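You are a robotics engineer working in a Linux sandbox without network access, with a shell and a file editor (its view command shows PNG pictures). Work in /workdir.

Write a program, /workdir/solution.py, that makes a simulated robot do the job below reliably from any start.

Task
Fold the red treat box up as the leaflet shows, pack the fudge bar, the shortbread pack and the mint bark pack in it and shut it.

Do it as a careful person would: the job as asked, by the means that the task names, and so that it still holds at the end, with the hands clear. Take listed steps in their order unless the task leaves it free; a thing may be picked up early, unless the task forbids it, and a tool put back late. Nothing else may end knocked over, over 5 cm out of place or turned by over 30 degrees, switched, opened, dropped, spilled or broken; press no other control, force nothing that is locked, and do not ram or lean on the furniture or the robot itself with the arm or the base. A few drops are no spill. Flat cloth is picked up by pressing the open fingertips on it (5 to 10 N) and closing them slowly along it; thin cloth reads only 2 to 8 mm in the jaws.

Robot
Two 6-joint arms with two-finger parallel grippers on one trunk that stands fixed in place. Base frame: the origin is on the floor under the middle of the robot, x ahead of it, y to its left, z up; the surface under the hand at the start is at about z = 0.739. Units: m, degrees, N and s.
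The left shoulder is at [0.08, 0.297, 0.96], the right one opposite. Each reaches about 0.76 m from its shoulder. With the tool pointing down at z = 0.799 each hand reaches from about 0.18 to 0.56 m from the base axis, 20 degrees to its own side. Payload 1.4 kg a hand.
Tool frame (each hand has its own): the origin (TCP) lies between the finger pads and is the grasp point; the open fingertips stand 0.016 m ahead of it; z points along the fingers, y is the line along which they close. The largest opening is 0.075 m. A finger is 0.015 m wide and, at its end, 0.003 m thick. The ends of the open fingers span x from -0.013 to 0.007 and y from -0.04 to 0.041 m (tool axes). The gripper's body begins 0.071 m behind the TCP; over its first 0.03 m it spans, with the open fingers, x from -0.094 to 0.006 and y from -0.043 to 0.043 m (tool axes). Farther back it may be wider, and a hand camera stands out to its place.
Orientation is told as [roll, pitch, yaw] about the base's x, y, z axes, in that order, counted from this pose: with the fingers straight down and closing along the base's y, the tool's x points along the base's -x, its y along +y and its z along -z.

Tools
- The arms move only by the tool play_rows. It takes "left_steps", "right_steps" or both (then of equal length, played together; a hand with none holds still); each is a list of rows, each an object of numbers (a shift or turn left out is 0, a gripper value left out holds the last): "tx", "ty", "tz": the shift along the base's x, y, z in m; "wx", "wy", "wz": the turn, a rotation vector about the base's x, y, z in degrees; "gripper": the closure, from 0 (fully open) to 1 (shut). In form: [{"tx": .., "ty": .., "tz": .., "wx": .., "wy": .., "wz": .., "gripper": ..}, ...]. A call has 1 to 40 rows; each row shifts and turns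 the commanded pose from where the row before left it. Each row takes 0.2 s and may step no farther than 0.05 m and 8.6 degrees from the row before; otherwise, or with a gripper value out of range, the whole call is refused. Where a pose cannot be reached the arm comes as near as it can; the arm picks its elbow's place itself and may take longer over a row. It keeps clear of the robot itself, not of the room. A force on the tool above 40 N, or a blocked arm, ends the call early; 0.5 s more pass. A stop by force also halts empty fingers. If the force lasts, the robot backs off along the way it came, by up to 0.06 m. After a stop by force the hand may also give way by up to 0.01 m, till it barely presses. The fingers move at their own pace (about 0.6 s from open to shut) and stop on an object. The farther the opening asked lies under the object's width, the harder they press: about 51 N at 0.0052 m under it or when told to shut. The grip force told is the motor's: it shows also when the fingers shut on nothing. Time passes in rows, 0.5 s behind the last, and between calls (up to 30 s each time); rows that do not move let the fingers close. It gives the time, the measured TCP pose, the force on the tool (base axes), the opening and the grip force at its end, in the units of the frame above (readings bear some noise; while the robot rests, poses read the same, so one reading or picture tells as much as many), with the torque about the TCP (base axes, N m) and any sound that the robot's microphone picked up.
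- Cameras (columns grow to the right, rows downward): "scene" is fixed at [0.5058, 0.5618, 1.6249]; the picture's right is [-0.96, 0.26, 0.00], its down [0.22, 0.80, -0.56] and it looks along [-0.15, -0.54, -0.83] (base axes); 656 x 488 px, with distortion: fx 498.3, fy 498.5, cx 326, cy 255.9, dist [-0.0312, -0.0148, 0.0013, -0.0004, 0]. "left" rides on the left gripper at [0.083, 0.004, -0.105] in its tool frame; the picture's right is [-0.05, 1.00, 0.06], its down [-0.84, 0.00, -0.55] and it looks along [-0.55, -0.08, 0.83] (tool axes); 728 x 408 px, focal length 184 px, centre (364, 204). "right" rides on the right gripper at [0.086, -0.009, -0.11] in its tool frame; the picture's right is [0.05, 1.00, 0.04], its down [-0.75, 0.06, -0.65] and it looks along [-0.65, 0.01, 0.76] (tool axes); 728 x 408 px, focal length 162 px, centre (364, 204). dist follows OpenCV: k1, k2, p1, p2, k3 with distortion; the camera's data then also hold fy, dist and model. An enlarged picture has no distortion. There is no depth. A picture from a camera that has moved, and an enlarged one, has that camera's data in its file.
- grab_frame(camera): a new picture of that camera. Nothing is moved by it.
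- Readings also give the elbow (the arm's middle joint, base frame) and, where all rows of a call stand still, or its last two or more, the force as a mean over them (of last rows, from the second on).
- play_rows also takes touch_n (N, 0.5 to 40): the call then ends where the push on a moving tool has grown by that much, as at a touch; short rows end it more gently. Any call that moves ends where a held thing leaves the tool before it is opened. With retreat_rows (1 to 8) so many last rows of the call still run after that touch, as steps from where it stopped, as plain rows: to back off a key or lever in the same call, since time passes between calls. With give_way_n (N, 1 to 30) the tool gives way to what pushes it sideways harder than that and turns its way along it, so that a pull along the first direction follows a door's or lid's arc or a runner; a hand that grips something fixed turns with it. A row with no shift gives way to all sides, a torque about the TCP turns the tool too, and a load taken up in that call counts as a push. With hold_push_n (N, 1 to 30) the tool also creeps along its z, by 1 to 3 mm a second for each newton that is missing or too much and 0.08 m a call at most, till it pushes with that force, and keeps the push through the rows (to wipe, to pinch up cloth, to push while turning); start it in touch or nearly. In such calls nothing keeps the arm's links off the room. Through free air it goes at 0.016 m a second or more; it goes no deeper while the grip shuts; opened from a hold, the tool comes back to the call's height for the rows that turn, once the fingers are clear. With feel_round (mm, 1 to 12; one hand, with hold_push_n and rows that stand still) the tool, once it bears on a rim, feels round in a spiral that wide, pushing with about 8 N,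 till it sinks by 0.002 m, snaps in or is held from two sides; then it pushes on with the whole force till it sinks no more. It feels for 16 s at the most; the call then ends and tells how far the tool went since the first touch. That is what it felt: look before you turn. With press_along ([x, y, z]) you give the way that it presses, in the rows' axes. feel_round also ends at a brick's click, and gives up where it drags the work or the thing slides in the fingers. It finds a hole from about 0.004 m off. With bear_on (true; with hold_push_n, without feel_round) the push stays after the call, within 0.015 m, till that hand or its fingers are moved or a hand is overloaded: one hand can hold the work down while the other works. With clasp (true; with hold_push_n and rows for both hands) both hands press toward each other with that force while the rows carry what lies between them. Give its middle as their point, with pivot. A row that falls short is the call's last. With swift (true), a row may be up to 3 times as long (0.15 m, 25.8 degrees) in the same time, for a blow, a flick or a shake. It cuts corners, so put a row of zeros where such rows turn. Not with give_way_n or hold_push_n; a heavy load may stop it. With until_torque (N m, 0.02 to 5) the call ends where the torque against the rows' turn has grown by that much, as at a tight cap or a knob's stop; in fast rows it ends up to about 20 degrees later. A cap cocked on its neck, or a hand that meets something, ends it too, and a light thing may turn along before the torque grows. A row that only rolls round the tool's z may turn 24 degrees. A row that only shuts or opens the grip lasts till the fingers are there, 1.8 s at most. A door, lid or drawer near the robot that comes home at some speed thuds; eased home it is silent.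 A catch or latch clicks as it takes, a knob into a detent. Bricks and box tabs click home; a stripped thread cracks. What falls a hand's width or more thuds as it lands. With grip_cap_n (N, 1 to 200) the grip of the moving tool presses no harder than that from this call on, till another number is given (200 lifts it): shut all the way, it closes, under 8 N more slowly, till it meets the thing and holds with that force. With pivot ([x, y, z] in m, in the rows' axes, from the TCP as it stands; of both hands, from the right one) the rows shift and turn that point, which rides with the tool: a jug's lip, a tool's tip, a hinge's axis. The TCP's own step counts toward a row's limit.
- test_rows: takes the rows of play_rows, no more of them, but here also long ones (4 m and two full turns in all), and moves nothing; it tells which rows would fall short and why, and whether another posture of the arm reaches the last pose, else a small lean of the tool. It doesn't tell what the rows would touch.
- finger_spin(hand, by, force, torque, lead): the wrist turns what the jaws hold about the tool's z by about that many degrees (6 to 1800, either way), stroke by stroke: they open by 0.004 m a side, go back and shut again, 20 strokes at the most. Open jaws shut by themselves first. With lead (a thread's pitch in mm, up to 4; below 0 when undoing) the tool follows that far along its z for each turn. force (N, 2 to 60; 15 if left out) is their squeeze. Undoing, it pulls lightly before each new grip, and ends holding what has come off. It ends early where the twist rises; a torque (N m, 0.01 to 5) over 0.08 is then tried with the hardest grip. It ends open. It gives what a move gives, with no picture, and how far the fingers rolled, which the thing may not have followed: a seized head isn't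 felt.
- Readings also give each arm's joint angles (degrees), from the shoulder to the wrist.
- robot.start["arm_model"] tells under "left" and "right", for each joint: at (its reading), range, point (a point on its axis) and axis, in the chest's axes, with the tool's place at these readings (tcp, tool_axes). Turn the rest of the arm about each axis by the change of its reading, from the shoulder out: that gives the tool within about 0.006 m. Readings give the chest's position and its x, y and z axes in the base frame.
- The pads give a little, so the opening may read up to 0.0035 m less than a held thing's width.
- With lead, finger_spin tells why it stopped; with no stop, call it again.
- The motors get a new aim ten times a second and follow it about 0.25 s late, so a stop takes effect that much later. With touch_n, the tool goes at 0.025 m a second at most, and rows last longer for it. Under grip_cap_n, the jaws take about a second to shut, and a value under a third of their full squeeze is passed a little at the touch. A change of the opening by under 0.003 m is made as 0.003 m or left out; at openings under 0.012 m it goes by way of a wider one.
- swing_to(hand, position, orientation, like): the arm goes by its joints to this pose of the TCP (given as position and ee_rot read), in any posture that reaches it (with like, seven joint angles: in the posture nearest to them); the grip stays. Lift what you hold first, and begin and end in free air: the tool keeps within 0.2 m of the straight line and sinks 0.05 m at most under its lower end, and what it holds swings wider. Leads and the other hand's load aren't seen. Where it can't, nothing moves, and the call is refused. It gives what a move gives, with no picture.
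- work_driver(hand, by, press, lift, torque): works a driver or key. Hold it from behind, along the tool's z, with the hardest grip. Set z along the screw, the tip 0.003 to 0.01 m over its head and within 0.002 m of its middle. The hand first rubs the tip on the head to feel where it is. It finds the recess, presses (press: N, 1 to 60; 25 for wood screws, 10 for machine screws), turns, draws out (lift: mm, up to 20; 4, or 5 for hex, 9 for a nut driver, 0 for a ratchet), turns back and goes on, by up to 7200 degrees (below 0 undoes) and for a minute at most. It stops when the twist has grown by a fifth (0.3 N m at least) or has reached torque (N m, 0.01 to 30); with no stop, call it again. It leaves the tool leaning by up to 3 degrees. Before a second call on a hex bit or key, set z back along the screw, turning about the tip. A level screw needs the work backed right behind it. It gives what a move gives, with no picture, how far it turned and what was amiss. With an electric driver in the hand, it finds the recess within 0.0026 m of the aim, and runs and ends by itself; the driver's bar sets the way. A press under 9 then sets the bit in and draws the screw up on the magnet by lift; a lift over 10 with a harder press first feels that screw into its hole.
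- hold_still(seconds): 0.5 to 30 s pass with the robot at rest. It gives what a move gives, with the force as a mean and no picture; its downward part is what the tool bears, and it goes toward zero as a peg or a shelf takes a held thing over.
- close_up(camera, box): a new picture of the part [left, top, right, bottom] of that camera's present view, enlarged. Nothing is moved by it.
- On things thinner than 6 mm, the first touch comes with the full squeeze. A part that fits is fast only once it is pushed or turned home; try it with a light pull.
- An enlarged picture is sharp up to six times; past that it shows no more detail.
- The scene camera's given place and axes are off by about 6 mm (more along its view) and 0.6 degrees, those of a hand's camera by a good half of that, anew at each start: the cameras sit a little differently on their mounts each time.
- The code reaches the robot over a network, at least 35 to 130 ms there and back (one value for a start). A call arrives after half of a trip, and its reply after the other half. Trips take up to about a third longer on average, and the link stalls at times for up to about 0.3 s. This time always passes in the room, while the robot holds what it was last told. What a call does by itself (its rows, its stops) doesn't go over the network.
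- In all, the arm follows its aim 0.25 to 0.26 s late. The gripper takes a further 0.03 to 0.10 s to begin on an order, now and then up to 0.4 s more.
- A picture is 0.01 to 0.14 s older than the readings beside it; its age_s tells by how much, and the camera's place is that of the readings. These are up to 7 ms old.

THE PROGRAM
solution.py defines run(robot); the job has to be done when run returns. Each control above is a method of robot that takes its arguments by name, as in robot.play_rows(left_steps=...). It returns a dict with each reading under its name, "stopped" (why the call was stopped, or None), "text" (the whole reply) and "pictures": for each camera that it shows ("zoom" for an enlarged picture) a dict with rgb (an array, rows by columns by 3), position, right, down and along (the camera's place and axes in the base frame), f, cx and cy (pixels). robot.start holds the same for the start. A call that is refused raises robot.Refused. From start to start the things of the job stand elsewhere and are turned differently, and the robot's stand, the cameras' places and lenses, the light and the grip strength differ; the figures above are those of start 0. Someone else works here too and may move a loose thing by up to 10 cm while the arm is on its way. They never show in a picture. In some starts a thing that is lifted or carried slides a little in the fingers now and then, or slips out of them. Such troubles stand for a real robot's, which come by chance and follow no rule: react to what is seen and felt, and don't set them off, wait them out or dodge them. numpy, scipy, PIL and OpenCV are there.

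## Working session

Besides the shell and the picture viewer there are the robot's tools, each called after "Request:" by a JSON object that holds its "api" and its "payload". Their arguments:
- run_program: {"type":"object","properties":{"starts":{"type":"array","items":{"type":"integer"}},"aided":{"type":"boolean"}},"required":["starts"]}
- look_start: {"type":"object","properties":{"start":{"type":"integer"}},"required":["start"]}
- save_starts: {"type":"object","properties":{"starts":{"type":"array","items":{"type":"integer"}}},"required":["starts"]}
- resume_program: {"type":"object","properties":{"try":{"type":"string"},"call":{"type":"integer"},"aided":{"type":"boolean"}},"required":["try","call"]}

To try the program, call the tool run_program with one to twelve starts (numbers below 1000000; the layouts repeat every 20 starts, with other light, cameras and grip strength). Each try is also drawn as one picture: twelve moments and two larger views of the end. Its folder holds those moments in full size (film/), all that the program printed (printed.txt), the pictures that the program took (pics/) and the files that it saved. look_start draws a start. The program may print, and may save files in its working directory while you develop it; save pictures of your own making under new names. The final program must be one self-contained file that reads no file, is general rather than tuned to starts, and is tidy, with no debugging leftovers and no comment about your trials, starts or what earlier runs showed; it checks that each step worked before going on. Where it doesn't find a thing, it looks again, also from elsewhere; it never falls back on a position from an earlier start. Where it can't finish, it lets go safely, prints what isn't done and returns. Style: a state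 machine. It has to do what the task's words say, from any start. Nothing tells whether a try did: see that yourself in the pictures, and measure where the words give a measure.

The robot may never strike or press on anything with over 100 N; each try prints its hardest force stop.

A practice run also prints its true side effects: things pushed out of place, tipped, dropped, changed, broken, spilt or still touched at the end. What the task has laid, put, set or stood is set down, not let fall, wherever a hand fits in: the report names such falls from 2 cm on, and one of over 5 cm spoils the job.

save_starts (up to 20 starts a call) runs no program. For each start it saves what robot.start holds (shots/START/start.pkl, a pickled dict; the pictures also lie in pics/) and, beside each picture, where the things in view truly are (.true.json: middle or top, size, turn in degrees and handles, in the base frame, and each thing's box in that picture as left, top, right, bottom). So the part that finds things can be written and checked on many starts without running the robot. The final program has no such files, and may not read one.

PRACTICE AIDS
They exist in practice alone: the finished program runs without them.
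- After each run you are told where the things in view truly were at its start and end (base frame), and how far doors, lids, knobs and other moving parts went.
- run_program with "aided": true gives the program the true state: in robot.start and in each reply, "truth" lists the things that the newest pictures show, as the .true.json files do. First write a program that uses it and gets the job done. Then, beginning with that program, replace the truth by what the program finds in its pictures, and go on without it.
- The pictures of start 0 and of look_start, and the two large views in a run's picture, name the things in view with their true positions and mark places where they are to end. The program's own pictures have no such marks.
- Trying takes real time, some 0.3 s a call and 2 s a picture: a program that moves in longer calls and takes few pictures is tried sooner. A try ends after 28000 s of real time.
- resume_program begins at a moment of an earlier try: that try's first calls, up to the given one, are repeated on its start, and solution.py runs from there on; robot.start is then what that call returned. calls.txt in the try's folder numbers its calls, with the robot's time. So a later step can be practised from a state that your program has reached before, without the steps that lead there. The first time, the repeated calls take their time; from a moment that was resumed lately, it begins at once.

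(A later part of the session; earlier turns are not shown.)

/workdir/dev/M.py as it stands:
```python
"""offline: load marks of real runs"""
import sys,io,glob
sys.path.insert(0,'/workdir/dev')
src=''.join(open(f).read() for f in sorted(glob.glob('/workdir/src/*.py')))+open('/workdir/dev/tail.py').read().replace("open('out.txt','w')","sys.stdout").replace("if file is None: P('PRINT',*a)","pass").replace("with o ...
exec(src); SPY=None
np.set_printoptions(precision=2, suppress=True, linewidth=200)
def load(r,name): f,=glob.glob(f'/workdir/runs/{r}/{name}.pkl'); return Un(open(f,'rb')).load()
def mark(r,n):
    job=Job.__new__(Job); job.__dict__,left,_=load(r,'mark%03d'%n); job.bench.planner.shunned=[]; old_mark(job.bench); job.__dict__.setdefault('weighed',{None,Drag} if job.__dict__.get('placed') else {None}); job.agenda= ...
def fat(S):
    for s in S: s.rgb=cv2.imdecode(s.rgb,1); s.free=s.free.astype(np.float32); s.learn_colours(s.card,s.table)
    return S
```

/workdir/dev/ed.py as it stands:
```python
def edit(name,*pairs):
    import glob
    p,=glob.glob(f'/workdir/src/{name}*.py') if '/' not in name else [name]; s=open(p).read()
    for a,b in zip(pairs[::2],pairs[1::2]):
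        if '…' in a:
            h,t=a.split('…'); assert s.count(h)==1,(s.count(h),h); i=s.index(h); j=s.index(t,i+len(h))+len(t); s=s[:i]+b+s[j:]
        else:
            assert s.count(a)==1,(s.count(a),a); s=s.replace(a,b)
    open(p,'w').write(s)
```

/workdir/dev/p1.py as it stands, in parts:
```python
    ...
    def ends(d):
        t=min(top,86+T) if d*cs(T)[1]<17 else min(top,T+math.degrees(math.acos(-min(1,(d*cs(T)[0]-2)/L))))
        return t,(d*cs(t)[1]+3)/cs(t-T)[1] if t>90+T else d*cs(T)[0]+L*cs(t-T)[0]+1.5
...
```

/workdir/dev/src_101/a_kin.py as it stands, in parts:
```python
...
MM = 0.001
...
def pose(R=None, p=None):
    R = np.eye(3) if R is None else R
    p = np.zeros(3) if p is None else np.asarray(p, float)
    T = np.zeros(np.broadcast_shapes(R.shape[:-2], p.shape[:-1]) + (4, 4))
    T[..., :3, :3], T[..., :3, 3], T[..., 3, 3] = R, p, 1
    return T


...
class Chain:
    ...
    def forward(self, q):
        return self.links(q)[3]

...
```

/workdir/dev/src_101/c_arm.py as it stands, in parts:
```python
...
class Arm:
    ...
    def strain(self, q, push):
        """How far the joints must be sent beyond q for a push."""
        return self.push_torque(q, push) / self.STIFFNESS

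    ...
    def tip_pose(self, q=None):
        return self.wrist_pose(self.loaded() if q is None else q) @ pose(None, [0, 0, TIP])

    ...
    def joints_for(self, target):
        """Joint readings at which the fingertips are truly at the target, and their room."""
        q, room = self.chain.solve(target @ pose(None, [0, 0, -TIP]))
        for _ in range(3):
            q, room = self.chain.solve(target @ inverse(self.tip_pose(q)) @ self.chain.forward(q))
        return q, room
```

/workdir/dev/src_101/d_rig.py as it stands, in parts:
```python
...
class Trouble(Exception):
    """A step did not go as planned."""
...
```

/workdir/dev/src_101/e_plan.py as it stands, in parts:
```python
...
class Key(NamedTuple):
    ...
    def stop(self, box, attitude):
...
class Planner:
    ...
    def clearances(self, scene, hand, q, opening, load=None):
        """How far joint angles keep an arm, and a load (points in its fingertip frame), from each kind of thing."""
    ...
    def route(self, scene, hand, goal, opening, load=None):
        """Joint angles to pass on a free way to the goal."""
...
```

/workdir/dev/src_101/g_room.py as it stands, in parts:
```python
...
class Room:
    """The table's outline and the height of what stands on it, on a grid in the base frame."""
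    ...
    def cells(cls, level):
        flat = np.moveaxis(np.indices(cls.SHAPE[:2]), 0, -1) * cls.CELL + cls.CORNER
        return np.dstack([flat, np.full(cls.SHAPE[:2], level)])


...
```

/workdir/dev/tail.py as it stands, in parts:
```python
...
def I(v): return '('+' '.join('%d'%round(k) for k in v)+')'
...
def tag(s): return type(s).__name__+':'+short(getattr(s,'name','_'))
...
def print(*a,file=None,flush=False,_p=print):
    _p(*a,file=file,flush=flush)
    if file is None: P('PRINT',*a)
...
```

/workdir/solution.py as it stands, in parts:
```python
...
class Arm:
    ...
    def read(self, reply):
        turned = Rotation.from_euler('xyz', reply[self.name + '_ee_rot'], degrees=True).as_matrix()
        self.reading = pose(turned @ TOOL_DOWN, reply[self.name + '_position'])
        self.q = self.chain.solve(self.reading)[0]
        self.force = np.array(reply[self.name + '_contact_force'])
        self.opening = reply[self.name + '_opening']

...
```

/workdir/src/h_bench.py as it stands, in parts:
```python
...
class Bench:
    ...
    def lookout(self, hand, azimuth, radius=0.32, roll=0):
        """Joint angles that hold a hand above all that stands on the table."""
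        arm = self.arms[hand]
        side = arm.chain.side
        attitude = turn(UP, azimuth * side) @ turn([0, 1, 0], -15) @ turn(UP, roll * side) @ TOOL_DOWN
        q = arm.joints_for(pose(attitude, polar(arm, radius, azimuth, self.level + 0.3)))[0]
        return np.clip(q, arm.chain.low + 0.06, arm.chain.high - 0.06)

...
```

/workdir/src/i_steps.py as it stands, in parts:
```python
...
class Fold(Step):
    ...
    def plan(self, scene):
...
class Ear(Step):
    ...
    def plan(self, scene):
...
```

```bash
cd /workdir; cat src/d_rig.py; cat dev/tail.py; ls runs/105_start79 | head -80 | tr '\n' ' '
```

```text
# ---- Moving ----

class Trouble(Exception):
    """A step did not go as planned."""


class Outdated(Exception):
    """A thing no longer lies where it did when the step was planned; nothing has been touched yet."""


class Stop(NamedTuple):
    """A point of a hand's path in the base frame; push is a force and where on the hand it acts."""
    pose: np.ndarray
    opening: float
    push: np.ndarray = np.zeros(6)
    speed: float = 0.08


class Rig:
    """Moves both arms along fingertip paths, making up for their errors and their friction."""
    ROW_S = 0.2
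    JAW_RATE = 0.06

    def __init__(self, robot):
        self.robot = robot
        self.arms = {hand: Arm(hand, robot.start) for hand in HANDS}
        self.reply = robot.start
        self.clicks = 0

    def move(self, paths, rest=0, **options):
        """paths: for each hand the stops to pass; the hands reach their n-th stops together."""
        last = {hand: Stop(arm.tip_pose(arm.aim), arm.jaws, arm.push) for hand, arm in self.arms.items()}
        tracks = {hand: [] for hand in paths}
        for stops in zip(*paths.values()):
            seconds = 0.0
            for hand, stop in zip(paths, stops):
                way = gap(last[hand].pose, stop.pose)
                seconds = max(seconds, np.linalg.norm(way[:3]) / stop.speed,
                              np.linalg.norm(way[3:]) * 0.12 / stop.speed,
                              abs(stop.opening - last[hand].opening) / self.JAW_RATE,
                              np.linalg.norm(stop.push - last[hand].push) / 30)
            count = max(1, math.ceil(seconds / self.ROW_S - 0.05))
            for hand, stop in zip(paths, stops):
                A, last[hand] = last[hand], stop
                for s in np.arange(1, count + 1) / count:
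                    q, room = self.arms[hand].joints_for(blend(A.pose, stop.pose, s))
                    if room < -0.06:
                        raise Trouble(f'the {hand} hand cannot reach {np.round(stop.pose[:3, 3], 3).tolist()}')
                    opening = A.opening + s * (stop.opening - A.opening)
                    tracks[hand].append((q, opening, A.push + s * (stop.push - A.push)))
        self.play(tracks, rest, **options)

    def swing(self, hand, route, opening, **options):
        """Through joint space by way of the given joint angles."""
        arm = self.arms[hand]
        track = []
        for a, b in zip([arm.aim] + list(route), route):
            pace = np.abs(b - a) / np.radians([30, 25, 25, 40, 45, 60])
            track += list(np.linspace(a, b, math.ceil(pace.max() / self.ROW_S) + 2)[1:])
        self.play({hand: [(q, opening, np.zeros(6)) for q in track]}, **options)
        self.anchor(hand)

    def anchor(self, hand):
        """Rows are relative, so an absolute order now and then keeps the commanded pose known."""
        arm = self.arms[hand]
        attitude = Rotation.from_matrix(arm.commanded[:3, :3] @ TOOL_DOWN).as_euler('xyz', degrees=True)
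        position = arm.commanded[:3, 3]
        with suppress(self.robot.Refused):
            arm.read(self.robot.swing_to(hand=hand, position=position.tolist(), orientation=attitude.tolist()))

    def play(self, tracks, rest=0, leads=None, **options):
        """tracks: for each hand and row the joint angles, the opening and the push."""
        rows = [{} for _ in next(iter(tracks.values()))]
        for hand, track in tracks.items():
            arm = self.arms[hand]
            for row, (q, opening, push) in zip(rows, track):
                strain, lag = arm.strain(q, push), arm.lag(q)
                urge = 12 * (q - arm.aim) + (strain - arm.strain(q, arm.push)) * [1, 1, 1, 0, 0, 0]
                arm.lead = np.clip(arm.lead + urge, -lag, lag) if leads is None else leads[hand]
                sent = np.clip(q + arm.lead + strain, arm.chain.low + 0.005, arm.chain.high - 0.005)
                arm.aim, arm.jaws, arm.push = q, opening, push
                row[hand] = arm.chain.forward(sent), opening
        self.send(rows + rows[-1:] * rest, **options)

    def send(self, rows, carrying=False, **options):
        """rows: for each row and hand the pose to command and the opening."""
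        while rows:
            steps, reached = {hand: [] for hand in rows[0]}, []
            before = {hand: self.arms[hand].commanded for hand in steps}
            for row in rows:
                ways = {hand: gap(before[hand], row[hand][0]) * np.repeat([1, 180 / math.pi], 3) for hand in row}
                parts = math.ceil(max(max(np.linalg.norm(way[:3]) / 0.049, np.linalg.norm(way[3:]) / 8.5, 1)
                                      for way in ways.values()))
                if len(reached) + parts > 40:
                    break
                reached += [len(set(reached))] * parts
                for hand, (before[hand], opening) in row.items():
                    step = dict(zip(('tx', 'ty', 'tz', 'wx', 'wy', 'wz'), (ways[hand] / parts).tolist()))
                    steps[hand] += [dict(step, gripper=float(np.clip(1 - opening / FULL_OPENING, 0, 1)))] * parts
            self.reply = self.robot.play_rows(**{hand + '_steps': steps[hand] for hand in steps}, **options)
            text = self.reply['text']
            self.clicks += sum(line.count('click') for line in text.splitlines() if 'heard' in line)
            extra = [l for l in text.split('\n') if not l.startswith(('left_', 'right_', 'time', 'chest', 'stops so')) and 'joints allow' not in l]  # DEV
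            if extra: P('NOTE', [e[:150] for e in extra])  # DEV
            cut = self.reply['stopped'] or 'out of reach' in text
            for hand, arm in self.arms.items():
                arm.read(self.reply)
                if hand in steps:
                    arm.commanded = arm.reading if cut else before[hand]
                elif self.reply['stopped']:
                    self.anchor(hand)
            if not cut:
                rows = rows[reached[-1] + 1:]
            elif 'left the tool' in text and not carrying:
                for hand in steps:
                    self.anchor(hand)
                row = re.search(r'stopped in row (\d+)', text)
                rows = rows[reached[min(int(row[1]), len(reached)) - 1 if row else -1]:]
            else:
                for hand in steps:
                    self.arms[hand].aim, self.arms[hand].push = self.arms[hand].q, np.zeros(6)
                raise Trouble('a hand fell short of its path')

    def settle(self, hand, within=0.0015, tries=4):
        """Nudges the joints against their friction till the fingertips are where they were sent."""
        arm = self.arms[hand]
        for _ in range(tries):
            if np.linalg.norm(arm.miss()) < within:
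                break
            error = arm.aim - arm.loaded()
            sign = np.sign(error) * (np.abs(error) > np.radians([0.07, 0.07, 0.07, 0.12, 0.15, 0.4]))
            lead = sign * np.maximum(sign * (arm.lead + error), 0.85 * arm.lag(arm.q))
            self.play({hand: [(arm.aim, arm.jaws, arm.push)]}, rest=1, leads={hand: lead})


import pickle, io, time, base64, zlib, traceback
OUT=open('out.txt','w')
def P(*a): print(' '.join(' '.join(str(x).split()) for x in a),file=OUT,flush=True)
def I(v): return '('+' '.join('%d'%round(k) for k in v)+')'
TN={'front wall':'front','wall top':'top','inner wall':'inner','back wall':'back','lid':'lid','lid flap':'flap'}
for a_,s_ in (('right','+'),('left','-')):
    TN.update({a_+' side':'side'+s_,a_+' front ear':'front ear'+s_,a_+' back ear':'back ear'+s_,a_+' lid wing':'wing'+s_})
def short(n): return ''.join(w[0] for w in n.split())+n[-1]*(n[-1] in '+-') if ' ' in n else n
def boxs(T): return I(np.r_[T[:2,3]*1000,heading(T)])
def tag(s): return type(s).__name__+':'+short(getattr(s,'name','_'))
class Spy:
    def __init__(s,robot): s.r=robot; s.start=robot.start; s.Refused=robot.Refused; s.n=0; s.angles={}; s.seen=[]; s.box=None; s.packs={}; s.tilt=0; s.time=0; s.shown={}; s.take(robot.start)
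    def __getattr__(s,name):
        def call(**k):
            s.n+=1; r=getattr(s.r,name)(**k); s.take(r); return r
        return call
    def take(s,r):
        T={t['name']:t for t in r.get('truth') or []}; s.seen=[]; s.time=r.get('time',s.time)
        for n,t in T.items():
            if n[14:] in TN: s.angles[TN[n[14:]]]=t['now']; s.seen.append(TN[n[14:]])
            if n in PACK_HUES: s.packs[n]=pose(turn(UP,t['yaw']),t['centre'])
        if 'red treat box' in T: t=T['red treat box']; s.box=pose(turn(UP,t['yaw']),t['centre']); s.tilt=t['tilt']
    def news(s):
        o=[]
        if s.box is not None and (s.shown.get('box') is None or np.abs(gap(s.box,s.shown['box'])*[1,1,1,.1,.1,.1]).max()>0.0019): s.shown['box']=s.box; o.append('B'+boxs(s.box))
        if s.tilt: o.append(f'tilt{s.tilt}')
        for k,v in s.angles.items():
            if abs(v-s.shown.get(k,0))>2.4: o.append(f"{short(k)}={v:.0f}"); s.shown[k]=v
        return o
class Pk(pickle.Pickler):
    def persistent_id(s,o):
        if isinstance(o,Spy): return 'SPY'
        if isinstance(o,type) and globals().get(o.__name__) is o and o.__module__==Rig.__module__: return o.__name__
class Un(pickle.Unpickler):
    def persistent_load(s,n): return globals()[n]
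Room.__getstate__=lambda s:(s.level,np.float16(s.heights),s.edges,s.bare)
Room.__setstate__=lambda s,v:s.__init__(v[0],np.float64(v[1]),*v[2:])
def dump(o,name):
    with open(name,'wb') as f: Pk(f).dump(o)
def slim(S):
    out=[]
    for s in S:
        c=Sight.__new__(Sight); c.__dict__={k:v for k,v in s.__dict__.items() if k!='cover'}; c.rgb=cv2.imencode('.jpg',s.rgb,[1,97,cv2.IMWRITE_JPEG_SAMPLING_FACTOR,cv2.IMWRITE_JPEG_SAMPLING_FACTOR_444])[1]; c.free=s.free.astype(bool); out.append(c)
    return out
def wrap(cls,name):
    def deco(f):
        old=getattr(cls,name); setattr(cls,name,lambda *a,**k:f(old,*a,**k))
    return deco
@wrap(Tracker,'observe')
def _(old,T,sights,doubts=(),**k):
    dump((T,slim(sights),doubts,k,SPY.box,SPY.angles),'look%03d.pkl'%SPY.n); t=time.process_time()
    fit=old(T,sights,doubts,**k); A=T.angles; D=[n for d in doubts for n in d]
    off=[f"{short(n)}~{A[n]:.0f}/{SPY.angles.get(n,0):.0f}"+'?'*(n not in SPY.seen)+'*'*bool(fit and not fit.shows(n)) for n in A if n in D or n in SPY.seen and abs(A[n]-SPY.angles[n])>4]
    P('  look',SPY.n,''.join(s.camera[0] for s in sights),*['%.2f'%f.share for f in T.fits],boxs(T.box),*off,'%.0fs'%(time.process_time()-t)); del T.fits; return fit
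@wrap(Bench,'note_pack')
def _(old,b,name,sights,*a):
    if len(sights)<4: dump((name,slim(sights),a,b.level,b.tracker.box,SPY.box,SPY.packs),'pack%03d.pkl'%SPY.n)
    r=old(b,name,sights,*a); o=[]
    if r and name in SPY.packs: E=inverse(b.tracker.box@inverse(SPY.box)@SPY.packs[name])@b.packs[name]; o=['err',boxs(E),'true',boxs(SPY.packs[name])]
    P('  pack',SPY.n,short(name),'%.2f'%b.match,boxs(b.packs[name]) if r else '-',*o); return r
def say(b,hands):
    B=b.tracker.box; o=[]
    for h in hands:
        a=b.arms[h]; o+=[h[0].upper()+I(apply(inverse(B),a.tip_pose()[:3,3])*1000),'e'+I(B[:3,:3].T@gap(a.tip_pose(a.aim),a.tip_pose())[:3]*1000),'F'+I(B[:3,:3].T@a.force)]+['o%.0f/%.0f'%(a.opening*1000,b.rig.reply[h+'_gripper_force'])]*int(0.001<a.opening<0.073)
    P('do',SPY.n,*o,*SPY.news())
@wrap(Bench,'do')
def _(old,b,part,*a,**k):
    try: old(b,part,*a,**k)
    finally: say(b,[part.hand])
@wrap(Bench,'do_together')
def _(old,b,*a,**k):
    try: old(b,*a,**k)
    finally: say(b,[p.hand for p,_ in a])
def print(*a,file=None,flush=False,_p=print):
    _p(*a,file=file,flush=flush)
    if file is None: P('PRINT',*a)
def run(robot):
    global SPY
    SPY=Spy(robot)
    if 'RES' in globals():
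        job=Job.__new__(Job); job.__dict__,left,SPY.n=Un(io.BytesIO(zlib.decompress(base64.b85decode(RES)))).load()
        job.bench.planner.shunned=[]; old_mark(job.bench); job.__dict__.setdefault('weighed',{None,Drag} if job.__dict__.get('placed') else {None}); job.agenda=leaflet(job.bench)[-left:]; state=job.choose
    else: job=Job(SPY); state=job.survey
    b=job.bench; b.overview.rgb=None; last=None
    if 'main' in globals(): state=main(job) or state
    while state:
        n=state.__name__; b.planner.why=[]; t=time.process_time()
        if n=='act':
            P('ACT',SPY.n,'t%d'%SPY.time,tag(job.agenda[0]),*[f'{p.hand[0].upper()}{I(p.role.keys[-1].at)}z{I(p.attitude[:,2]*100)}x{I(p.attitude[:,0]*100)}{p.merit:.0f}' for p in job.parts])
        if n=='plan' and job.agenda[0] is not last:
            last=job.agenda[0]; b.rig.reply={}; left=sum(not s.optional for s in job.agenda)
            dump(({**job.__dict__,'agenda':None,'parts':[]},left,SPY.n),'mark%03d.pkl'%SPY.n); P('MARK',SPY.n,tag(last))
            if globals().get('UNTIL','@') in tag(last): return
        try:
            state=state()
            if n=='survey': dump((slim(b.__dict__.pop('kept')),b.scene,SPY.box,SPY.packs),'survey.pkl')
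            if n=='plan' and state!=job.act: P('  why',b.planner.why[-4:])
            if n=='rearrange': P('RE',*[tag(s)+(boxs(s.goal) if isinstance(s,Drag) else '') for s in job.agenda if s.optional],'%ds'%(time.process_time()-t))
        except (Trouble, robot.Refused) as trouble:
            print(f'Setback in {n}: {trouble}.'); state=None if n=='leave' else job.recover
        except Exception:
            P('CRASH',traceback.format_exc()[-900:]); return
    job.report(); P('END',SPY.n,'t%d'%SPY.time,*[f'{short(k)}={v:.0f}' for k,v in SPY.angles.items()])
def old_mark(b):
    if 'stowed' not in b.__dict__:
        b.stowed=[]
        for n,T in list(b.packs.items()):
            p=(inverse(b.tracker.box)@T)[:2,3]/MM
            if abs(p).max()<75: b.stowed.append(p); del b.packs[n]
calls.txt film film.png look000.pkl look007.pkl look014.pkl look021.pkl look028.pkl look034.pkl look038.pkl look042.pkl look046.pkl look050.pkl look054.pkl look060.pkl look064.pkl look068.pkl look072.pkl look076.pkl look080.pkl look084.pkl look094.pkl look105.pkl look116.pkl look120.pkl look130.pkl look142.pkl look155.pkl look223.pkl look230.pkl look234.pkl look244.pkl look248.pkl look257.pkl look270.pkl look276.pkl look289.pkl look295.pkl look304.pkl look313.pkl look319.pkl look327.pkl look336.pkl look340.pkl look350.pkl look362.pkl look368.pkl look377.pkl look411.pkl look417.pkl look426.pkl look435.pkl look441.pkl look450.pkl look459.pkl look463.pkl look473.pkl look484.pkl look498.pkl look510.pkl look514.pkl look524.pkl look528.pkl look532.pkl look543.pkl look556.pkl look560.pkl look570.pkl look581.pkl look593.pkl look599.pkl look604.pkl look616.pkl look622.pkl look633.pkl look637.pkl look643.pkl look654.pkl look658.pkl look662.pkl 
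```

```bash
cd /workdir; cat > /tmp/r1.py <<'E'
from M import *
job=mark('105_start79',616); b=job.bench; step=job.agenda[0]; print(tag(step))
work,holder=step.plan(b.scene)
print(work.hand, work.merit, holder.merit)
R=b.arms[holder.hand]
st=holder.role.keys[-1].stop(b.tracker.box,holder.attitude)
R.aim=R.joints_for(st.pose)[0]; R.commanded=R.chain.forward(R.aim+R.strain(R.aim,st.push))
L=b.arms[work.hand]
L.aim=b.lookout(work.hand,48,0.3)
for az in (48,32,64,80):
  for r in (0.3,0.22):
    print(az,r,I(b.planner.clearances(b.scene,work.hand,b.lookout(work.hand,az,r),0)*1e3))
st=work.role.keys[0].stop(b.tracker.box,work.attitude)
g,room=L.joints_for(st.pose); print(np.degrees(L.aim),np.degrees(g),room, st.pose[:3,3])
print(np.degrees(L.chain.low),np.degrees(L.chain.high))
ways=np.linspace(L.aim,g,16)
c=b.planner.clearances(b.scene,work.hand,ways,0.0)
for q,k in zip(ways,c): print(I(L.tip_pose(q)[:3,3]*1e3),I(k*1e3))
try: print(np.degrees(b.planner.route(b.scene,work.hand,g,0.0)))
except Trouble as t: print(t)
E
dev/py /tmp/r1.py
```

```text
Stand:_
left -0.05927160721393854 -9.433055844299686
48 0.3 (298 328 96 110 437 451)
48 0.22 (288 341 100 17 437 451)
32 0.3 (272 295 34 102 432 446)
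32 0.22 (251 317 55 34 432 446)
64 0.3 (298 377 158 149 442 455)
64 0.22 (298 376 155 -5 440 442)
80 0.3 (298 434 217 146 446 459)
80 0.22 (298 418 201 -31 433 435)
[-48.56   3.17  83.69  75.91  89.93  -1.22] [-16.89  46.17 101.97  44.95  49.47 -23.35] 0.7512840046246814 [0.37 0.28 0.76]
[-148.  -88.    2.  -88.    2. -118.] [173. 118. 175.  88. 178. 118.]
(261 523 1038) (298 328 96 110 437 451)
(280 516 1019) (279 302 72 140 437 450)
(299 508 1000) (260 277 48 165 436 450)
(316 497 981) (241 251 22 186 435 449)
(331 485 961) (221 225 1 201 435 448)
(345 471 941) (202 199 -9 205 434 448)
(357 456 922) (182 174 -16 196 433 447)
(367 439 902) (163 150 -19 184 432 446)
(375 421 883) (144 128 -19 169 432 445)
(381 402 864) (125 108 -16 150 431 445)
(385 383 846) (106 90 -25 128 425 440)
(386 363 828) (88 73 -23 107 405 419)
(386 342 810) (70 62 -14 105 386 398)
(384 322 794) (53 62 -3 106 368 378)
(379 301 778) (37 57 8 105 347 359)
(372 281 762) (23 37 16 103 327 341)
the left hand has no free way
```

```bash
cd /workdir; cat src/a_kin.py src/c_arm.py
```

```text
"""Folds the red treat box as its leaflet shows, packs the three treats into it and shuts it.

Job, at the end of this file, is the state machine: it surveys the table, and then takes each Step of
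the leaflet through plan, act and check until the pictures show that the step has worked. The steps
rest on a Bench, which joins a Tracker (the box and its creases, seen by the cameras), a Planner
(hands, attitudes and free ways) and a Rig (the arms' moves).
"""
import itertools
import math
import re
from contextlib import suppress
from typing import NamedTuple

import cv2
import numpy as np
from scipy import ndimage
from scipy.spatial import KDTree
from scipy.spatial.transform import Rotation


# ---- Geometry and kinematics ----

MM = 0.001
UP = np.array([0.0, 0.0, 1.0])
TOOL_DOWN = np.diag([-1.0, 1.0, -1.0])


def unit(v):
    v = np.asarray(v, float)
    return v / np.linalg.norm(v, axis=-1, keepdims=True)


def cos(degrees):
    return math.cos(math.radians(degrees))


def sin(degrees):
    return math.sin(math.radians(degrees))


def asin(ratio):
    return math.degrees(math.asin(max(-1, min(ratio, 1))))


def heading(T):
    return math.degrees(math.atan2(T[1, 0], T[0, 0]))


def rotvec_matrix(w):
    return cv2.Rodrigues(np.asarray(w, float))[0]


def matrix_rotvec(R):
    return Rotation.from_matrix(R).as_rotvec()


def turn(axis, degrees):
    return rotvec_matrix(unit(axis) * math.radians(degrees))


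def pose(R=None, p=None):
    R = np.eye(3) if R is None else R
    p = np.zeros(3) if p is None else np.asarray(p, float)
    T = np.zeros(np.broadcast_shapes(R.shape[:-2], p.shape[:-1]) + (4, 4))
    T[..., :3, :3], T[..., :3, 3], T[..., 3, 3] = R, p, 1
    return T


def inverse(T):
    R = np.swapaxes(T[..., :3, :3], -1, -2)
    return pose(R, -(R @ T[..., :3, 3:])[..., 0])


def apply(T, points):
    """A point, or rows of points, moved by a pose or by each of a stack of poses."""
    points = np.asarray(points, float)
    if points.ndim == 1:
        return T[..., :3, :3] @ points + T[..., :3, 3]
    return points @ np.swapaxes(T[..., :3, :3], -1, -2) + T[..., None, :3, 3]


def about(point, axis, degrees):
    R = turn(axis, degrees)
    return pose(R, np.asarray(point, float) - R @ point)


def blend(A, B, s):
    w = matrix_rotvec(B[:3, :3] @ A[:3, :3].T)
    return pose(rotvec_matrix(w * s) @ A[:3, :3], A[:3, 3] + s * (B[:3, 3] - A[:3, 3]))


def gap(A, B):
    """Shift and rotation vector (radians) that lead from pose A to pose B."""
    return np.r_[B[:3, 3] - A[:3, 3], matrix_rotvec(B[:3, :3] @ A[:3, :3].T)]


def spin(axis, angle):
    """Rotation matrices about the x (0), y (1) or z (2) axis for an array of angles."""
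    angle = np.asarray(angle, float)
    R = np.zeros(angle.shape + (3, 3))
    i, j = (axis + 1) % 3, (axis + 2) % 3
    R[..., axis, axis] = 1
    R[..., i, i] = R[..., j, j] = np.cos(angle)
    R[..., j, i] = np.sin(angle)
    R[..., i, j] = -R[..., j, i]
    return R


class Chain:
    """Closed-form kinematics of one arm. Joint angles are in radians; all methods take stacks, too."""
    JOINTS = [0, 1, 3, 4, 5, 6]
    SHOULDER = np.array([0.02, 0, 0])
    UPPER = np.array([0, 0, 0.264])
    FORE = np.array([0.245, 0, 0.06])
    NECK = np.array([0, 0, -0.074])
    WRIST = np.array([-0.044, 0, -0.1663])

    def __init__(self, model, chest):
        self.low, self.high = np.radians(model['range'])[self.JOINTS].T
        self.root = np.array(chest) + np.array(model['point'][0]) * [1, 1, 0]
        self.side = np.sign(self.root[1])

    def links(self, q):
        """Poses of the upper arm, the forearm, the neck (at the wrist) and the tool."""
        q = np.moveaxis(np.asarray(q, float), -1, 0)
        yaw = spin(2, -self.side * q[0])
        upper = pose(yaw @ spin(1, q[1]), self.root + yaw @ self.SHOULDER)
        fore = upper @ pose(spin(1, q[2] - math.pi / 2), self.UPPER)
        neck = fore @ pose(spin(1, q[3] - math.pi / 2), self.FORE) @ pose(None, self.NECK)
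        hand = spin(0, self.side * (q[4] - math.pi / 2)) @ spin(2, self.side * q[5]) @ TOOL_DOWN
        return upper, fore, neck, neck @ pose(hand, -hand @ self.WRIST)

    def forward(self, q):
        return self.links(q)[3]

    def axes(self, q):
        """The tool's pose, a point on each joint's axis and the axes."""
        upper, fore, neck, tool = self.links(q)
        across, wrist = upper[..., :3, 1], neck[..., :3, 3]
        points = self.root, upper[..., :3, 3], fore[..., :3, 3], apply(fore, self.FORE), wrist, wrist
        axes = -self.side * UP, across, across, across, self.side * neck[..., :3, 0], -self.side * tool[..., :3, 2]
        return tool, np.stack(np.broadcast_arrays(*points), -2), np.stack(np.broadcast_arrays(*axes), -2)

    def solve(self, tool):
        """Joint angles for a tool pose and the least room that they have to a joint's end."""
        R = tool[..., :3, :3]
        wrist = tool[..., :3, 3] + R @ self.WRIST - self.root
        azimuth = np.arctan2(wrist[..., 1], wrist[..., 0])
        local = spin(2, -azimuth) @ R @ TOOL_DOWN
        pitch = np.arctan2(local[..., 0, 2], local[..., 2, 2])
        hand = spin(1, -pitch) @ local
        out = np.hypot(wrist[..., 0], wrist[..., 1]) - self.SHOULDER[0] - self.NECK[2] * np.sin(pitch)
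        up = wrist[..., 2] - self.NECK[2] * np.cos(pitch)
        a, b, c = self.UPPER[2], np.linalg.norm(self.FORE), np.hypot(out, up)
        shoulder = np.arctan2(out, up) - np.arccos(np.clip((a * a + c * c - b * b) / (2 * a * c), -1, 1))
        elbow = np.arccos(np.clip((c * c - a * a - b * b) / (2 * a * b), -1, 1)) + math.asin(self.FORE[2] / b)
        q = np.stack([-self.side * azimuth, shoulder, elbow, pitch + math.pi - shoulder - elbow,
                      math.pi / 2 + self.side * np.arctan2(-hand[..., 1, 2], hand[..., 2, 2]),
                      self.side * np.arctan2(-hand[..., 0, 1], hand[..., 0, 0])], axis=-1)
        return q, np.minimum(np.minimum(q - self.low, self.high - q).min(axis=-1), 20 * (a + b - c))


# ---- The arms ----

HANDS = ('left', 'right')
OTHER = {'left': 'right', 'right': 'left'}
TIP = 0.016
FULL_OPENING = 0.075

# The arm as capsules, in mm: link, two ends, radius.
LIMBS = np.array([(3, 7, 0, 12, -50, 0, -59, 8), (3, 3, 56, -83, 3, -56, -83, 6), (3, -92, 64, -76, -92, -64, -76, 8),
                  (3, -45, 0, -120, -45, 0, -168, 31), (3, -8, 0, -118, 98, 0, -122, 10),
                  (2, 27, 0, 14, 73, 0, -4, 32), (2, 72, 0, 22, -3, 0, 62, 31), (2, 9, 1, 62, 9, -1, 62, 48),
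                  (1, 30, 0, 61, 250, 0, 55, 33), (0, 0, 0, 0, 0, 0, 264, 36)])
LIMB_BEADS = 0, 0, 0, 3, 9, 3, 3, 1, 10, 9
TRUNK_FRONT = 0.162
PLATE_HEIGHTS = 0.82, 0.85


def segment_distance(a0, a1, b0, b1):
    u, v, w = a1 - a0, b1 - b0, a0 - b0
    uu, uv, vv, uw, vw = ((x * y).sum(-1) for x, y in ((u, u), (u, v), (v, v), (u, w), (v, w)))
    s = np.clip((uv * vw - vv * uw) / (uu * vv - uv * uv + 1e-14), 0, 1)
    t = np.clip((uv * s + vw) / vv, 0, 1)
    s = np.clip((uv * t - uw) / uu, 0, 1)
    return np.linalg.norm(w + s[..., None] * u - t[..., None] * v, axis=-1)


def limb_ends(chain, q):
    """Both ends of every capsule, shaped (..., capsule, 2, 3)."""
    frames = np.stack(chain.links(q), axis=-3)[..., LIMBS[:, 0], :, :]
    ends = LIMBS[:, 1:7].reshape(-1, 2, 3) * MM
    return ends @ np.swapaxes(frames[..., :3, :3], -1, -2) + frames[..., None, :3, 3]


def arms_clearance(one, other):
    a, b = one[..., :, None, :, :], other[..., None, :, :, :]
    distance = segment_distance(a[..., 0, :], a[..., 1, :], b[..., 0, :], b[..., 1, :])
    return (distance - (LIMBS[:, 7, None] + LIMBS[:, 7]) * MM).min(axis=(-1, -2))


def trunk_clearance(ends):
    """How far hand and wrist keep from the plate that the arms stand on, and from the shoulders above it."""
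    x, y, z = np.moveaxis(ends[..., :8, :, :], -1, 0)
    ahead, above = x - TRUNK_FRONT + np.maximum(np.abs(y) - 0.42, 0) * 3, z - 0.905
    plate = np.hypot(np.maximum(ahead, 0), np.maximum(above, 0)) + np.minimum(np.maximum(ahead, above), 0)
    return (np.minimum(plate, ahead + 0.07) - LIMBS[:8, 7, None] * MM).min(axis=(-1, -2))


class Arm:
    """One arm: its readings, its commanded pose and the errors that lie between them and the truth.

    Poses that the rest of the program deals in are true poses of the fingertip frame, which is the
    tool frame moved to the end of the fingers."""
    # Base shift and tilt, joint offsets, sag per N m, camera shift and tilt, posture-bound rest.
    ERROR_MEAN = np.r_[np.zeros(12), np.radians([0, 0.03, 0.06, 0.6, 0.6, 0.6]), np.zeros(12)]
    ERROR_SPREAD = np.r_[[0.006] * 3, np.radians([0.8, 1.0, 0.3]), np.radians([1, 1.2, 1.2, 1.5, 2, 1.5]),
                         np.radians([0.001, 0.05, 0.08, 0.2, 0.4, 0.4]), [0.004, 0.003, 0.008],
                         np.radians([0.4] * 3), [0.0009] * 3, np.radians([0.2] * 3)]
    FRICTION_LAG = np.radians([0.35, 0.55, 0.27, 0.58, 0.62, 0.6])
    LAG_PER_NM = np.radians([0, 0.055, 0.12, 0.28, 0.2, 0])
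    STIFFNESS = np.array([78.0, 76.0, 74.0, 9.0, 9.0, 9.0])
    WEIGHTS = 9.81 * np.array([0, 1.47, 0.98, 0.47, 0.40, 0.6])
    MASS_SHARES = np.diag([1, 0.5, 0.5, 0.3, 0, 0]) + np.diag([0, 0.5, 0.5, 0.7, 1], 1)

    def __init__(self, name, start):
        self.name = name
        self.chain = Chain(start['arm_model'][name], start['chest position'])
        self.errors = self.ERROR_MEAN.copy()
        self.push = np.zeros(6)
        self.lead = np.zeros(6)
        self.read(start)
        self.commanded = self.reading.copy()
        self.aim = self.q.copy()
        self.jaws = self.opening
        self.mount = inverse(self.reading) @ View(start['pictures'][name]).told

    def read(self, reply):
        turned = Rotation.from_euler('xyz', reply[self.name + '_ee_rot'], degrees=True).as_matrix()
        self.reading = pose(turned @ TOOL_DOWN, reply[self.name + '_position'])
        self.q = self.chain.solve(self.reading)[0]
        self.force = np.array(reply[self.name + '_contact_force'])
        self.opening = reply[self.name + '_opening']

    def gravity_torque(self, q):
        tool, points, axes = self.chain.axes(q)
        centres = self.MASS_SHARES @ points
        centres[..., 5, :] = apply(tool, [-0.04, 0, -0.075])
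        outward = np.triu(np.ones((6, 6))) * self.WEIGHTS
        lever = outward @ centres - points * outward.sum(axis=1)[:, None]
        return lever[..., 0] * axes[..., 1] - lever[..., 1] * axes[..., 0]

    def push_torque(self, q, push):
        """Joint torques for a push: a force and where it acts in the fingertip frame."""
        tool, points, axes = self.chain.axes(q)
        contact = apply(tool, [0, 0, TIP]) + (tool[..., :3, :3] @ push[..., 3:, None])[..., 0]
        return (np.cross(axes, contact[..., None, :] - points) * push[..., None, :3]).sum(axis=-1)

    def strain(self, q, push):
        """How far the joints must be sent beyond q for a push."""
        return self.push_torque(q, push) / self.STIFFNESS

    def loaded(self):
        """The joint readings less what the links give under the present push."""
        return self.q - self.push_torque(self.q, self.push) * self.ERROR_MEAN[12:18]

    def lag(self, q):
        return self.FRICTION_LAG + self.LAG_PER_NM * np.abs(self.gravity_torque(q))

    def wrist_pose(self, q, errors=None):
        e = self.errors if errors is None else errors
        bent = self.chain.forward(q + e[6:12] + e[12:18] * self.gravity_torque(q))
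        shoulder = self.chain.root - 0.041 * UP
        tilt = rotvec_matrix(e[3:6])
        return pose(tilt, shoulder - tilt @ shoulder + e[:3]) @ bent @ pose(rotvec_matrix(e[27:30]), e[24:27])

    def camera_pose(self, errors=None):
        e = self.errors if errors is None else errors
        shifted = pose(rotvec_matrix(e[21:24]) @ self.mount[:3, :3], self.mount[:3, 3] + e[18:21])
        return self.wrist_pose(self.loaded(), e) @ shifted

    def tip_pose(self, q=None):
        return self.wrist_pose(self.loaded() if q is None else q) @ pose(None, [0, 0, TIP])

    def miss(self, point=(0, 0, 0)):
        """How far a point of the fingertip frame is from where it was sent."""
        return apply(self.tip_pose(), point) - apply(self.tip_pose(self.aim), point)

    def joints_for(self, target):
        """Joint readings at which the fingertips are truly at the target, and their room."""
        q, room = self.chain.solve(target @ pose(None, [0, 0, -TIP]))
        for _ in range(3):
            q, room = self.chain.solve(target @ inverse(self.tip_pose(q)) @ self.chain.forward(q))
        return q, room
```

```bash
cd /workdir; cp -r src dev/src_105; cat > /tmp/e1.py <<'E'
from ed import edit
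edit('e', """            shares = np.sort(self.random.uniform(-0.2, 1.2, (150, 2, 1)).clip(0, 1), axis=1)
            noise = self.random.normal(0, spread, (150, 1, 6)) + self.random.normal(0, spread / 2, (150, 2, 6))
            raised = self.random.uniform(0, 2 * spread, (150, 1, 1)) * np.array([0, -0.6, -0.4, 0.6, 0, 0])
            vias = ends[0] + shares * (goal - ends[0]) + noise * self.random.uniform(0, 1, (150, 1, 1)) + raised
            inset = np.array([0.1, 0.1, 0.1, 0.1, 0.35, 0.1])
            vias = np.clip(vias, arm.chain.low + inset + [0, 0, 0.5, 0, 0, 0], arm.chain.high - inset)
            routes = np.concatenate([np.tile(ends[:1], (150, 1, 1)), vias, np.tile(ends[1:], (150, 1, 1))], axis=1)
        raise Trouble(f'the {hand} hand has no free way')
""", """            routes = self.detours(arm, ends, spread)
        raise Trouble(f'the {hand} hand has no free way')

    def detours(self, arm, ends, spread, count=150):
        \"\"\"Routes by way of two postures, which are scattered about the direct way or lie above its two ends.\"\"\"
        random = self.random
        shares = np.sort(random.uniform(-0.2, 1.2, (count, 2, 1)).clip(0, 1), axis=1)
        noise = random.normal(0, spread, (count, 1, 6)) + random.normal(0, spread / 2, (count, 2, 6))
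        raised = random.uniform(0, 2 * spread, (count, 1, 1)) * np.array([0, -0.6, -0.4, 0.6, 0, 0])
        scattered = ends[0] + shares * (ends[1] - ends[0]) + noise * random.uniform(0, 1, (count, 1, 1)) + raised
        shifts = spread * random.uniform([-0.2, -0.2, -0.1], [0.2, 0.2, 0.45], (count, 2, 3))
        above = arm.joints_for(pose(None, shifts) @ arm.tip_pose(ends))[0]
        inset = np.array([0.1, 0.1, 0.1, 0.1, 0.35, 0.1])
        vias = np.clip(np.r_[scattered, above], arm.chain.low + inset + [0, 0, 0.5, 0, 0, 0], arm.chain.high - inset)
        return np.insert(vias, [0, 2], ends, axis=1)
""")
E
dev/py /tmp/e1.py
cat > /tmp/r2.py <<'E'
from M import *
job=mark('105_start79',616); b=job.bench; step=job.agenda[0]; print(tag(step))
work,holder=step.plan(b.scene)
R=b.arms[holder.hand]
st=holder.role.keys[-1].stop(b.tracker.box,holder.attitude)
R.aim=R.joints_for(st.pose)[0]; R.commanded=R.chain.forward(R.aim+R.strain(R.aim,st.push))
L=b.arms[work.hand]
st=work.role.keys[0].stop(b.tracker.box,work.attitude)
g,room=L.joints_for(st.pose)
print(b.planner.detours(L,np.array([L.aim,g]),0.3,2)[0], L.aim, g)
for az in (48,32,64,80):
  for back in (0,1):
    ok=[];t=time.time()
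    for i in range(6):
        a,z=b.lookout(work.hand,az,0.3),g
        if back: a,z=z,a
        L.aim=a
        try: r=b.planner.route(b.scene,work.hand,z,0.0); ok.append(round(np.abs(np.diff(np.r_[[a],r],axis=0)).sum(),1))
        except Trouble as e: ok.append(0)
    print(az,back,np.array(ok),'%.1fs'%((time.time()-t)/6), [I(L.tip_pose(q)[:3,3]*1e3) for q in r])
E
dev/py /tmp/r2.py
```

```text
Stand:_
[[ 0.32  0.59  1.45  1.06  1.55 -1.27]
 [-0.11  0.64  1.55  0.88  1.25 -0.61]
 [-0.24  0.8   1.76  0.71  1.03 -0.41]
 [-0.29  0.81  1.78  0.78  0.86 -0.41]] [ 0.32  0.59  1.45  1.06  1.55 -1.27] [-0.29  0.81  1.78  0.78  0.86 -0.41]Traceback (most recent call last):
  File "/tmp/r2.py", line 20, in <module>
    print(az,back,np.array(ok),'%.1fs'%((time.time()-t)/6), [I(L.tip_pose(q)[:3,3]*1e3) for q in r])
                                                                                                 ^
NameError: name 'r' is not defined. Did you mean: 'R'?
```

```bash
cd /workdir; cat src/g_room.py | sed -n 1,70p; cat > /tmp/r3.py <<'E'
from M import *
job=mark('105_start79',616); b=job.bench; step=job.agenda[0]; print(tag(step))
work,holder=step.plan(b.scene)
L=b.arms[work.hand]
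st=work.role.keys[0].stop(b.tracker.box,work.attitude)
for dy in (0,-0.03,-0.06,-0.1):
  print(dy,[I(b.planner.clearances(b.scene,work.hand,L.joints_for(pose(None,[0,dy,h])@st.pose)[0],0.0)[[0,2]]*1e3) for h in np.arange(0,0.33,0.03)])
H=b.room.heights; C=Room.cells(b.room.level); print(H.shape, C[0,0], C[-1,-1])
m=(C[...,0]>0.2)&(C[...,0]<0.5)&(C[...,1]>0.28)&(C[...,1]<0.56)
i,j=np.where(m); 
print(np.round(C[i.min(),j.min():j.max()+1,1]*100).astype(int))
for k in range(i.min(),i.max()+1): print(int(C[k,j.min(),0]*100), ' '.join('%2d'%round(h*100) for h in H[k,j.min():j.max()+1]))
E
dev/py /tmp/r3.py
```

```text
# ---- Seeing the table and the packs ----

PACK_HUES = {'fudge bar': (4, 26), 'shortbread pack': (50, 19), 'mint bark pack': (135, 50)}


class Room:
    """The table's outline and the height of what stands on it, on a grid in the base frame."""
    CELL = 0.01
    CORNER = np.array([-0.1, -1.0])
    SHAPE = 115, 210, 42

    def __init__(self, level, heights, edges=(), bare=False):
        self.level, self.heights, self.edges, self.bare = level, heights, np.reshape(edges, (-1, 3)), bare
        solid = np.arange(self.SHAPE[2]) * self.CELL < np.broadcast_to(heights, self.SHAPE[:2])[..., None]
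        solid[-1, :, 0] = True
        self.distance = (ndimage.distance_transform_edt(~solid).astype(np.float32) - 0.5) * self.CELL

    def clearance(self, spheres):
        centres, radii = spheres
        cells = (centres - np.r_[self.CORNER, self.level]).reshape(-1, 3).T / self.CELL
        distance = ndimage.map_coordinates(self.distance, cells, order=1, mode='nearest')
        return (distance.reshape(centres.shape[:-1]) - radii).min(axis=-1)

    def without(self, pack):
        """The room less what a pack and its shadow were taken for."""
        near = block_clearance(self.cells(pack[2, 3])[..., None, :], 0, [Block(pack, PACK_HALF)]) < 0.04
        return Room(self.level, self.heights * ~near, self.edges, self.bare) if np.any(self.heights * near) else self

    def inset(self, points):
        """How far points lie within the table's edges."""
        return (self.edges[:, 2] - points[..., :2] @ self.edges[:, :2].T).min(axis=-1, initial=1.0)

    @classmethod
    def cells(cls, level):
        flat = np.moveaxis(np.indices(cls.SHAPE[:2]), 0, -1) * cls.CELL + cls.CORNER
        return np.dstack([flat, np.full(cls.SHAPE[:2], level)])


def contrast_map(sights, ground):
    """For points at the table's level, from -0.5 to 0.5: whether the pictures agree that the colour changes there."""
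    total, count = np.zeros((2,) + ground.shape[:2], np.float32)
    for sight in sights:
        pixels = sight.project(ground)
        steep = unit(sight.pose[:3, 3] - ground)[..., 2] > 0.3
        shown = ndimage.binary_erosion(sight.shows(pixels) & steep, iterations=2)
        logs = cv2.GaussianBlur(np.log(sample(sight.rgb, pixels) / sight.table + 0.15), (0, 0), 1)
        slope = np.sqrt(np.square(np.gradient(logs, axis=(0, 1))).sum(axis=(0, 3)) / 3)
        total += shown * (np.minimum(slope / 0.06, 1) - 0.5)
        count += shown
    return total / (count + 0.5)


def table_edges(sights, scene, cell=0.005, cells=200):
    """The near, right and left edge: lines of contrast, square to each other, with plain table within them."""
    middle = apply(scene.box, [0, 0.075, -HALF_CARD * MM])
    ground, above = plane_grid(middle, cells, cell), middle + 20 * UP
    blank = cast(panel_frames(scene.box, scene.angles), above, ground - above) > 0
    contrast = contrast_map(sights, ground) * ~ndimage.binary_dilation(blank, iterations=4)

    def best_line(turned):
        """The row, short of the middle one, that is most like an edge with the table in the rows after it."""
        within = cv2.blur(turned, (5, 7))[8:cells]
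        scores = (np.maximum(turned[:cells - 8], 0) * np.maximum(0.05 - within, 0)).sum(axis=1)
        return scores.max(), scores.argmax()

    fits = []
    for angle in np.arange(-45, 45.1, 0.5):
        turned = cv2.warpAffine(contrast, cv2.getRotationMatrix2D((cells, cells), angle, 1), contrast.shape)
Stand:_
0 ['(23 16)', '(14 16)', '(9 17)', '(20 18)', '(48 18)', '(77 18)', '(107 25)', '(137 35)', '(167 53)', '(197 76)', '(227 78)', '(257 78)']
-0.03 ['(3 16)', '(-4 16)', '(0 16)', '(23 16)', '(49 16)', '(78 18)', '(107 23)', '(137 35)', '(167 54)', '(197 77)', '(227 77)', '(257 77)']
-0.06 ['(-9 19)', '(-9 21)', '(14 21)', '(41 21)', '(65 21)', '(89 23)', '(116 27)', '(144 40)', '(172 60)', '(202 80)', '(231 80)', '(260 80)']
-0.1 ['(-12 43)', '(-7 45)', '(20 50)', '(49 50)', '(79 50)', '(109 50)', '(137 54)', '(161 66)', '(187 84)', '(214 98)', '(242 98)', '(270 98)']
(115, 210) [-0.1  -1.    0.74] [1.04 1.09 0.74]
[29 30 31 32 33 34 35 36 37 38 39 40 41 42 43 44 45 46 47 48 49 50 51 52 53 54 55]
21  0  0  0  0  0  0  0  0  0  0  0  0  0  0  0  0  0  0  0  0  0  0  0  0  0  0  0
22  0  0  0  0  0  0  0  0  0  0  0  0  0  0  0  0  0  0  0  0  0  0  0  0  0  0  0
23  0  0  0  0  0  0  0  0  0  0  0  0  0  0  0  0  0  0  0  0  0  0  0  0  0  0  0
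24  0  0  0  0  0  0  0  0  0  0  0  0  0  0  0  0  0  0  0  0  0  0  0  0  0  0  0
25  0  0  0  0  0  0  0  0  0  0  0  0  0  0  0  0  0  0  0  0  0  0  0  0  0  0  0
26  0  0  0  0  0  0  0  0  0  0  0  0  0  0  0  0  0  0  0  0  0  0  0  0  0  0  0
27  0  0  0  0  0  0  0  0  0  0  0  0  0  0  0  0  0  0  0  0  0  0  0  0  0  0  0
28  0  0  0  0  0  0  0  0  0  0  0  0  0  0  0  0  0  0  0  0  0  0  0  0  0  0  0
29  0  0  0  0  0  0  0  0  0  0  0  0  0  0  0  0  0  0  0  0  0  0  0  0  0  0  0
30  0  0  0  0  0  0  0  0  0  0  0  0  0  0  0 22 22 22 10 10 10  8  8  8  0  0  0
31  0  0  0  0  0  0  0  0  0  0  0  0  0 26 24 24 22 22 20 18 14 12  8  8  0  0  0
31  0  0  0  0  0  0  0  0  0  0  0  0  0 24 24 24 24 22 22 18 10 14 14 12  0  0  0
32  0  0  0  0  0  0  0  0  0  0  0  0  0 24 22 24 22 22 20 18 16 16 14  0  0  0  0
34  0  0  0  0  0  0  0  0  0  0  0  0  0 22 22 22 22 22 20 20 18 18 16  0  0  0  0
35  0  0  0  0  0  0  0  0  0  0  0  0  0 22 22 22 22 18 20 20 18 18 18  0  0  0  0
36  0  0  0  0  0  0  0  0  0  0  0  0  0  0  0 20 20 18 18 18 16 18 18  0  0  0  0
37  0  0  0  0  0  0  0  0  0  0  0  0  0  0  0  0  0  0  4 16 16 16 16  0  0  0  0
38  0  0  0  0  0  0  0  0  0  0  0  0  0  0  0  0  0  0  0  0  0  0  0  0  0  0  0
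39  0  0  0  0  0  0  0  0  0  0  0  0  0  0  0  0  0  0  0  0  0  0  0  0  0  0  0
40  0  0  0  0  0  0  0  0  0  0  0  0  0  0  0  0  0  0  0  0  0  0  0  0  0  0  0
41  0  0  0  0  0  0  0  0  0  0  0  0  0  0  0  0  0  0  0  0  0  0  0  0  0  0  0
42  0  0  0  0  0  0  0  0  0  0  0  0  0  0  0  0  0  0  0  0  0  0  0  0  0  0  0
43  0  0  0  0  0  0  0  0  0  0  0  0  0  0  0  0  0  0  0  0  0  0  0  0  0  0  0
44  0  0  0  0  0  0  0  0  0  0  0  0  0  0  0  0  0  0  0  0  0  0  0  0  0  0  0
45  0  0  0  0  0  0  0  0  0  0  0  0  0  0  0  0  0  0  0  0  0  0  0  0  0  0  0
46  0  0  0  0  0  0  0  0  0  0  0  0  0  0  0  0  0  0  0  0  0  0  0  0  0  0  0
47  0  0  0  0  0  0  0  0  0  0  0  0  0  0  0  0  0  0  0  0  0  0  0  0  0  0  0
48  0  0  0  0  0  0  0  0  0  0  0  0  0  0  0  0  0  0  0  0  0  0  0  0  0  0  0
49  0  0  0  0  0  0  0  0  0  0  0  0  0  0  0  0  0  0  0  0  0  0  0  0  0  0  0
```

```bash
cd /workdir; cat > /tmp/e1.py <<'E'
from ed import edit
edit('e', """        for spread in (0.15, 0.3, 0.5, 0.7, 0.7, 0.7, 0.7):
""", """        for spread, berth in ((0.15, 20), (0.3, 20), (0.5, 20), (0.7, 20), (0.7, 20), (0.7, 16), (0.7, 13),
                              (0.7, 10), (0.7, 10), (0.7, 7)):
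""")
edit('e', """.min(axis=-2), 0.02)
                free""", """.min(axis=-2), berth * MM)
                free""")
edit('e', '''"""Joint angles to pass on a free way to the goal."""''', '''"""Joint angles to pass on a free way to the goal; a narrow way is taken only if there is no wide one."""''')
E
dev/py /tmp/e1.py; sed -i 's/^print(b.planner.detours.*/r=[]/' /tmp/r2.py; dev/py /tmp/r2.py
```

```text
Stand:_
48 0 [4.6 4.1 3.9 5.6 5.9 4.2] 2.4s ['(291 350 1040)', '(346 301 964)', '(372 281 762)']
48 1 [4.2 4.5 5.7 6.4 4.1 5. ] 2.4s ['(350 264 1095)', '(376 430 1046)', '(261 523 1038)']
32 0 [7.4 4.4 3.9 4.  7.4 3.1] 2.2s ['(351 411 1034)', '(426 312 928)', '(372 281 762)']
32 1 [4.4 4.  7.2 4.8 4.2 9.3] 2.5s ['(418 359 954)', '(413 381 1473)', '(314 459 1038)']
64 0 [0.  5.3 6.5 4.3 5.9 6.2] 2.4s ['(297 668 973)', '(324 262 1037)', '(372 281 762)']
64 1 [4.6 4.8 4.5 3.8 4.7 4.1] 2.6s ['(323 296 914)', '(342 374 1092)', '(192 570 1038)']
80 0 [8.9 5.  6.1 6.7 6.8 5. ] 2.1s ['(278 415 1091)', '(373 263 1109)', '(372 281 762)']
80 1 [5.8 5.7 4.1 6.8 6.7 6.7] 2.5s ['(353 280 1011)', '(-26 706 1154)', '(112 595 1038)']
```

```bash
cd /workdir
python3 dev/final.py; cp solution.py dev/sol_106_final.py; python3 -c "import ast;ast.parse(open('solution.py').read())"; grep -c DEV solution.py; wc -l solution.py; grep -n "open(\|pickle\|truth" solution.py
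```

```text
unused ['_', 'score']
undefined {'crease'}
130177 2670 long 0
0
2670 solution.py
362:    """One arm: its readings, its commanded pose and the errors that lie between them and the truth.
```

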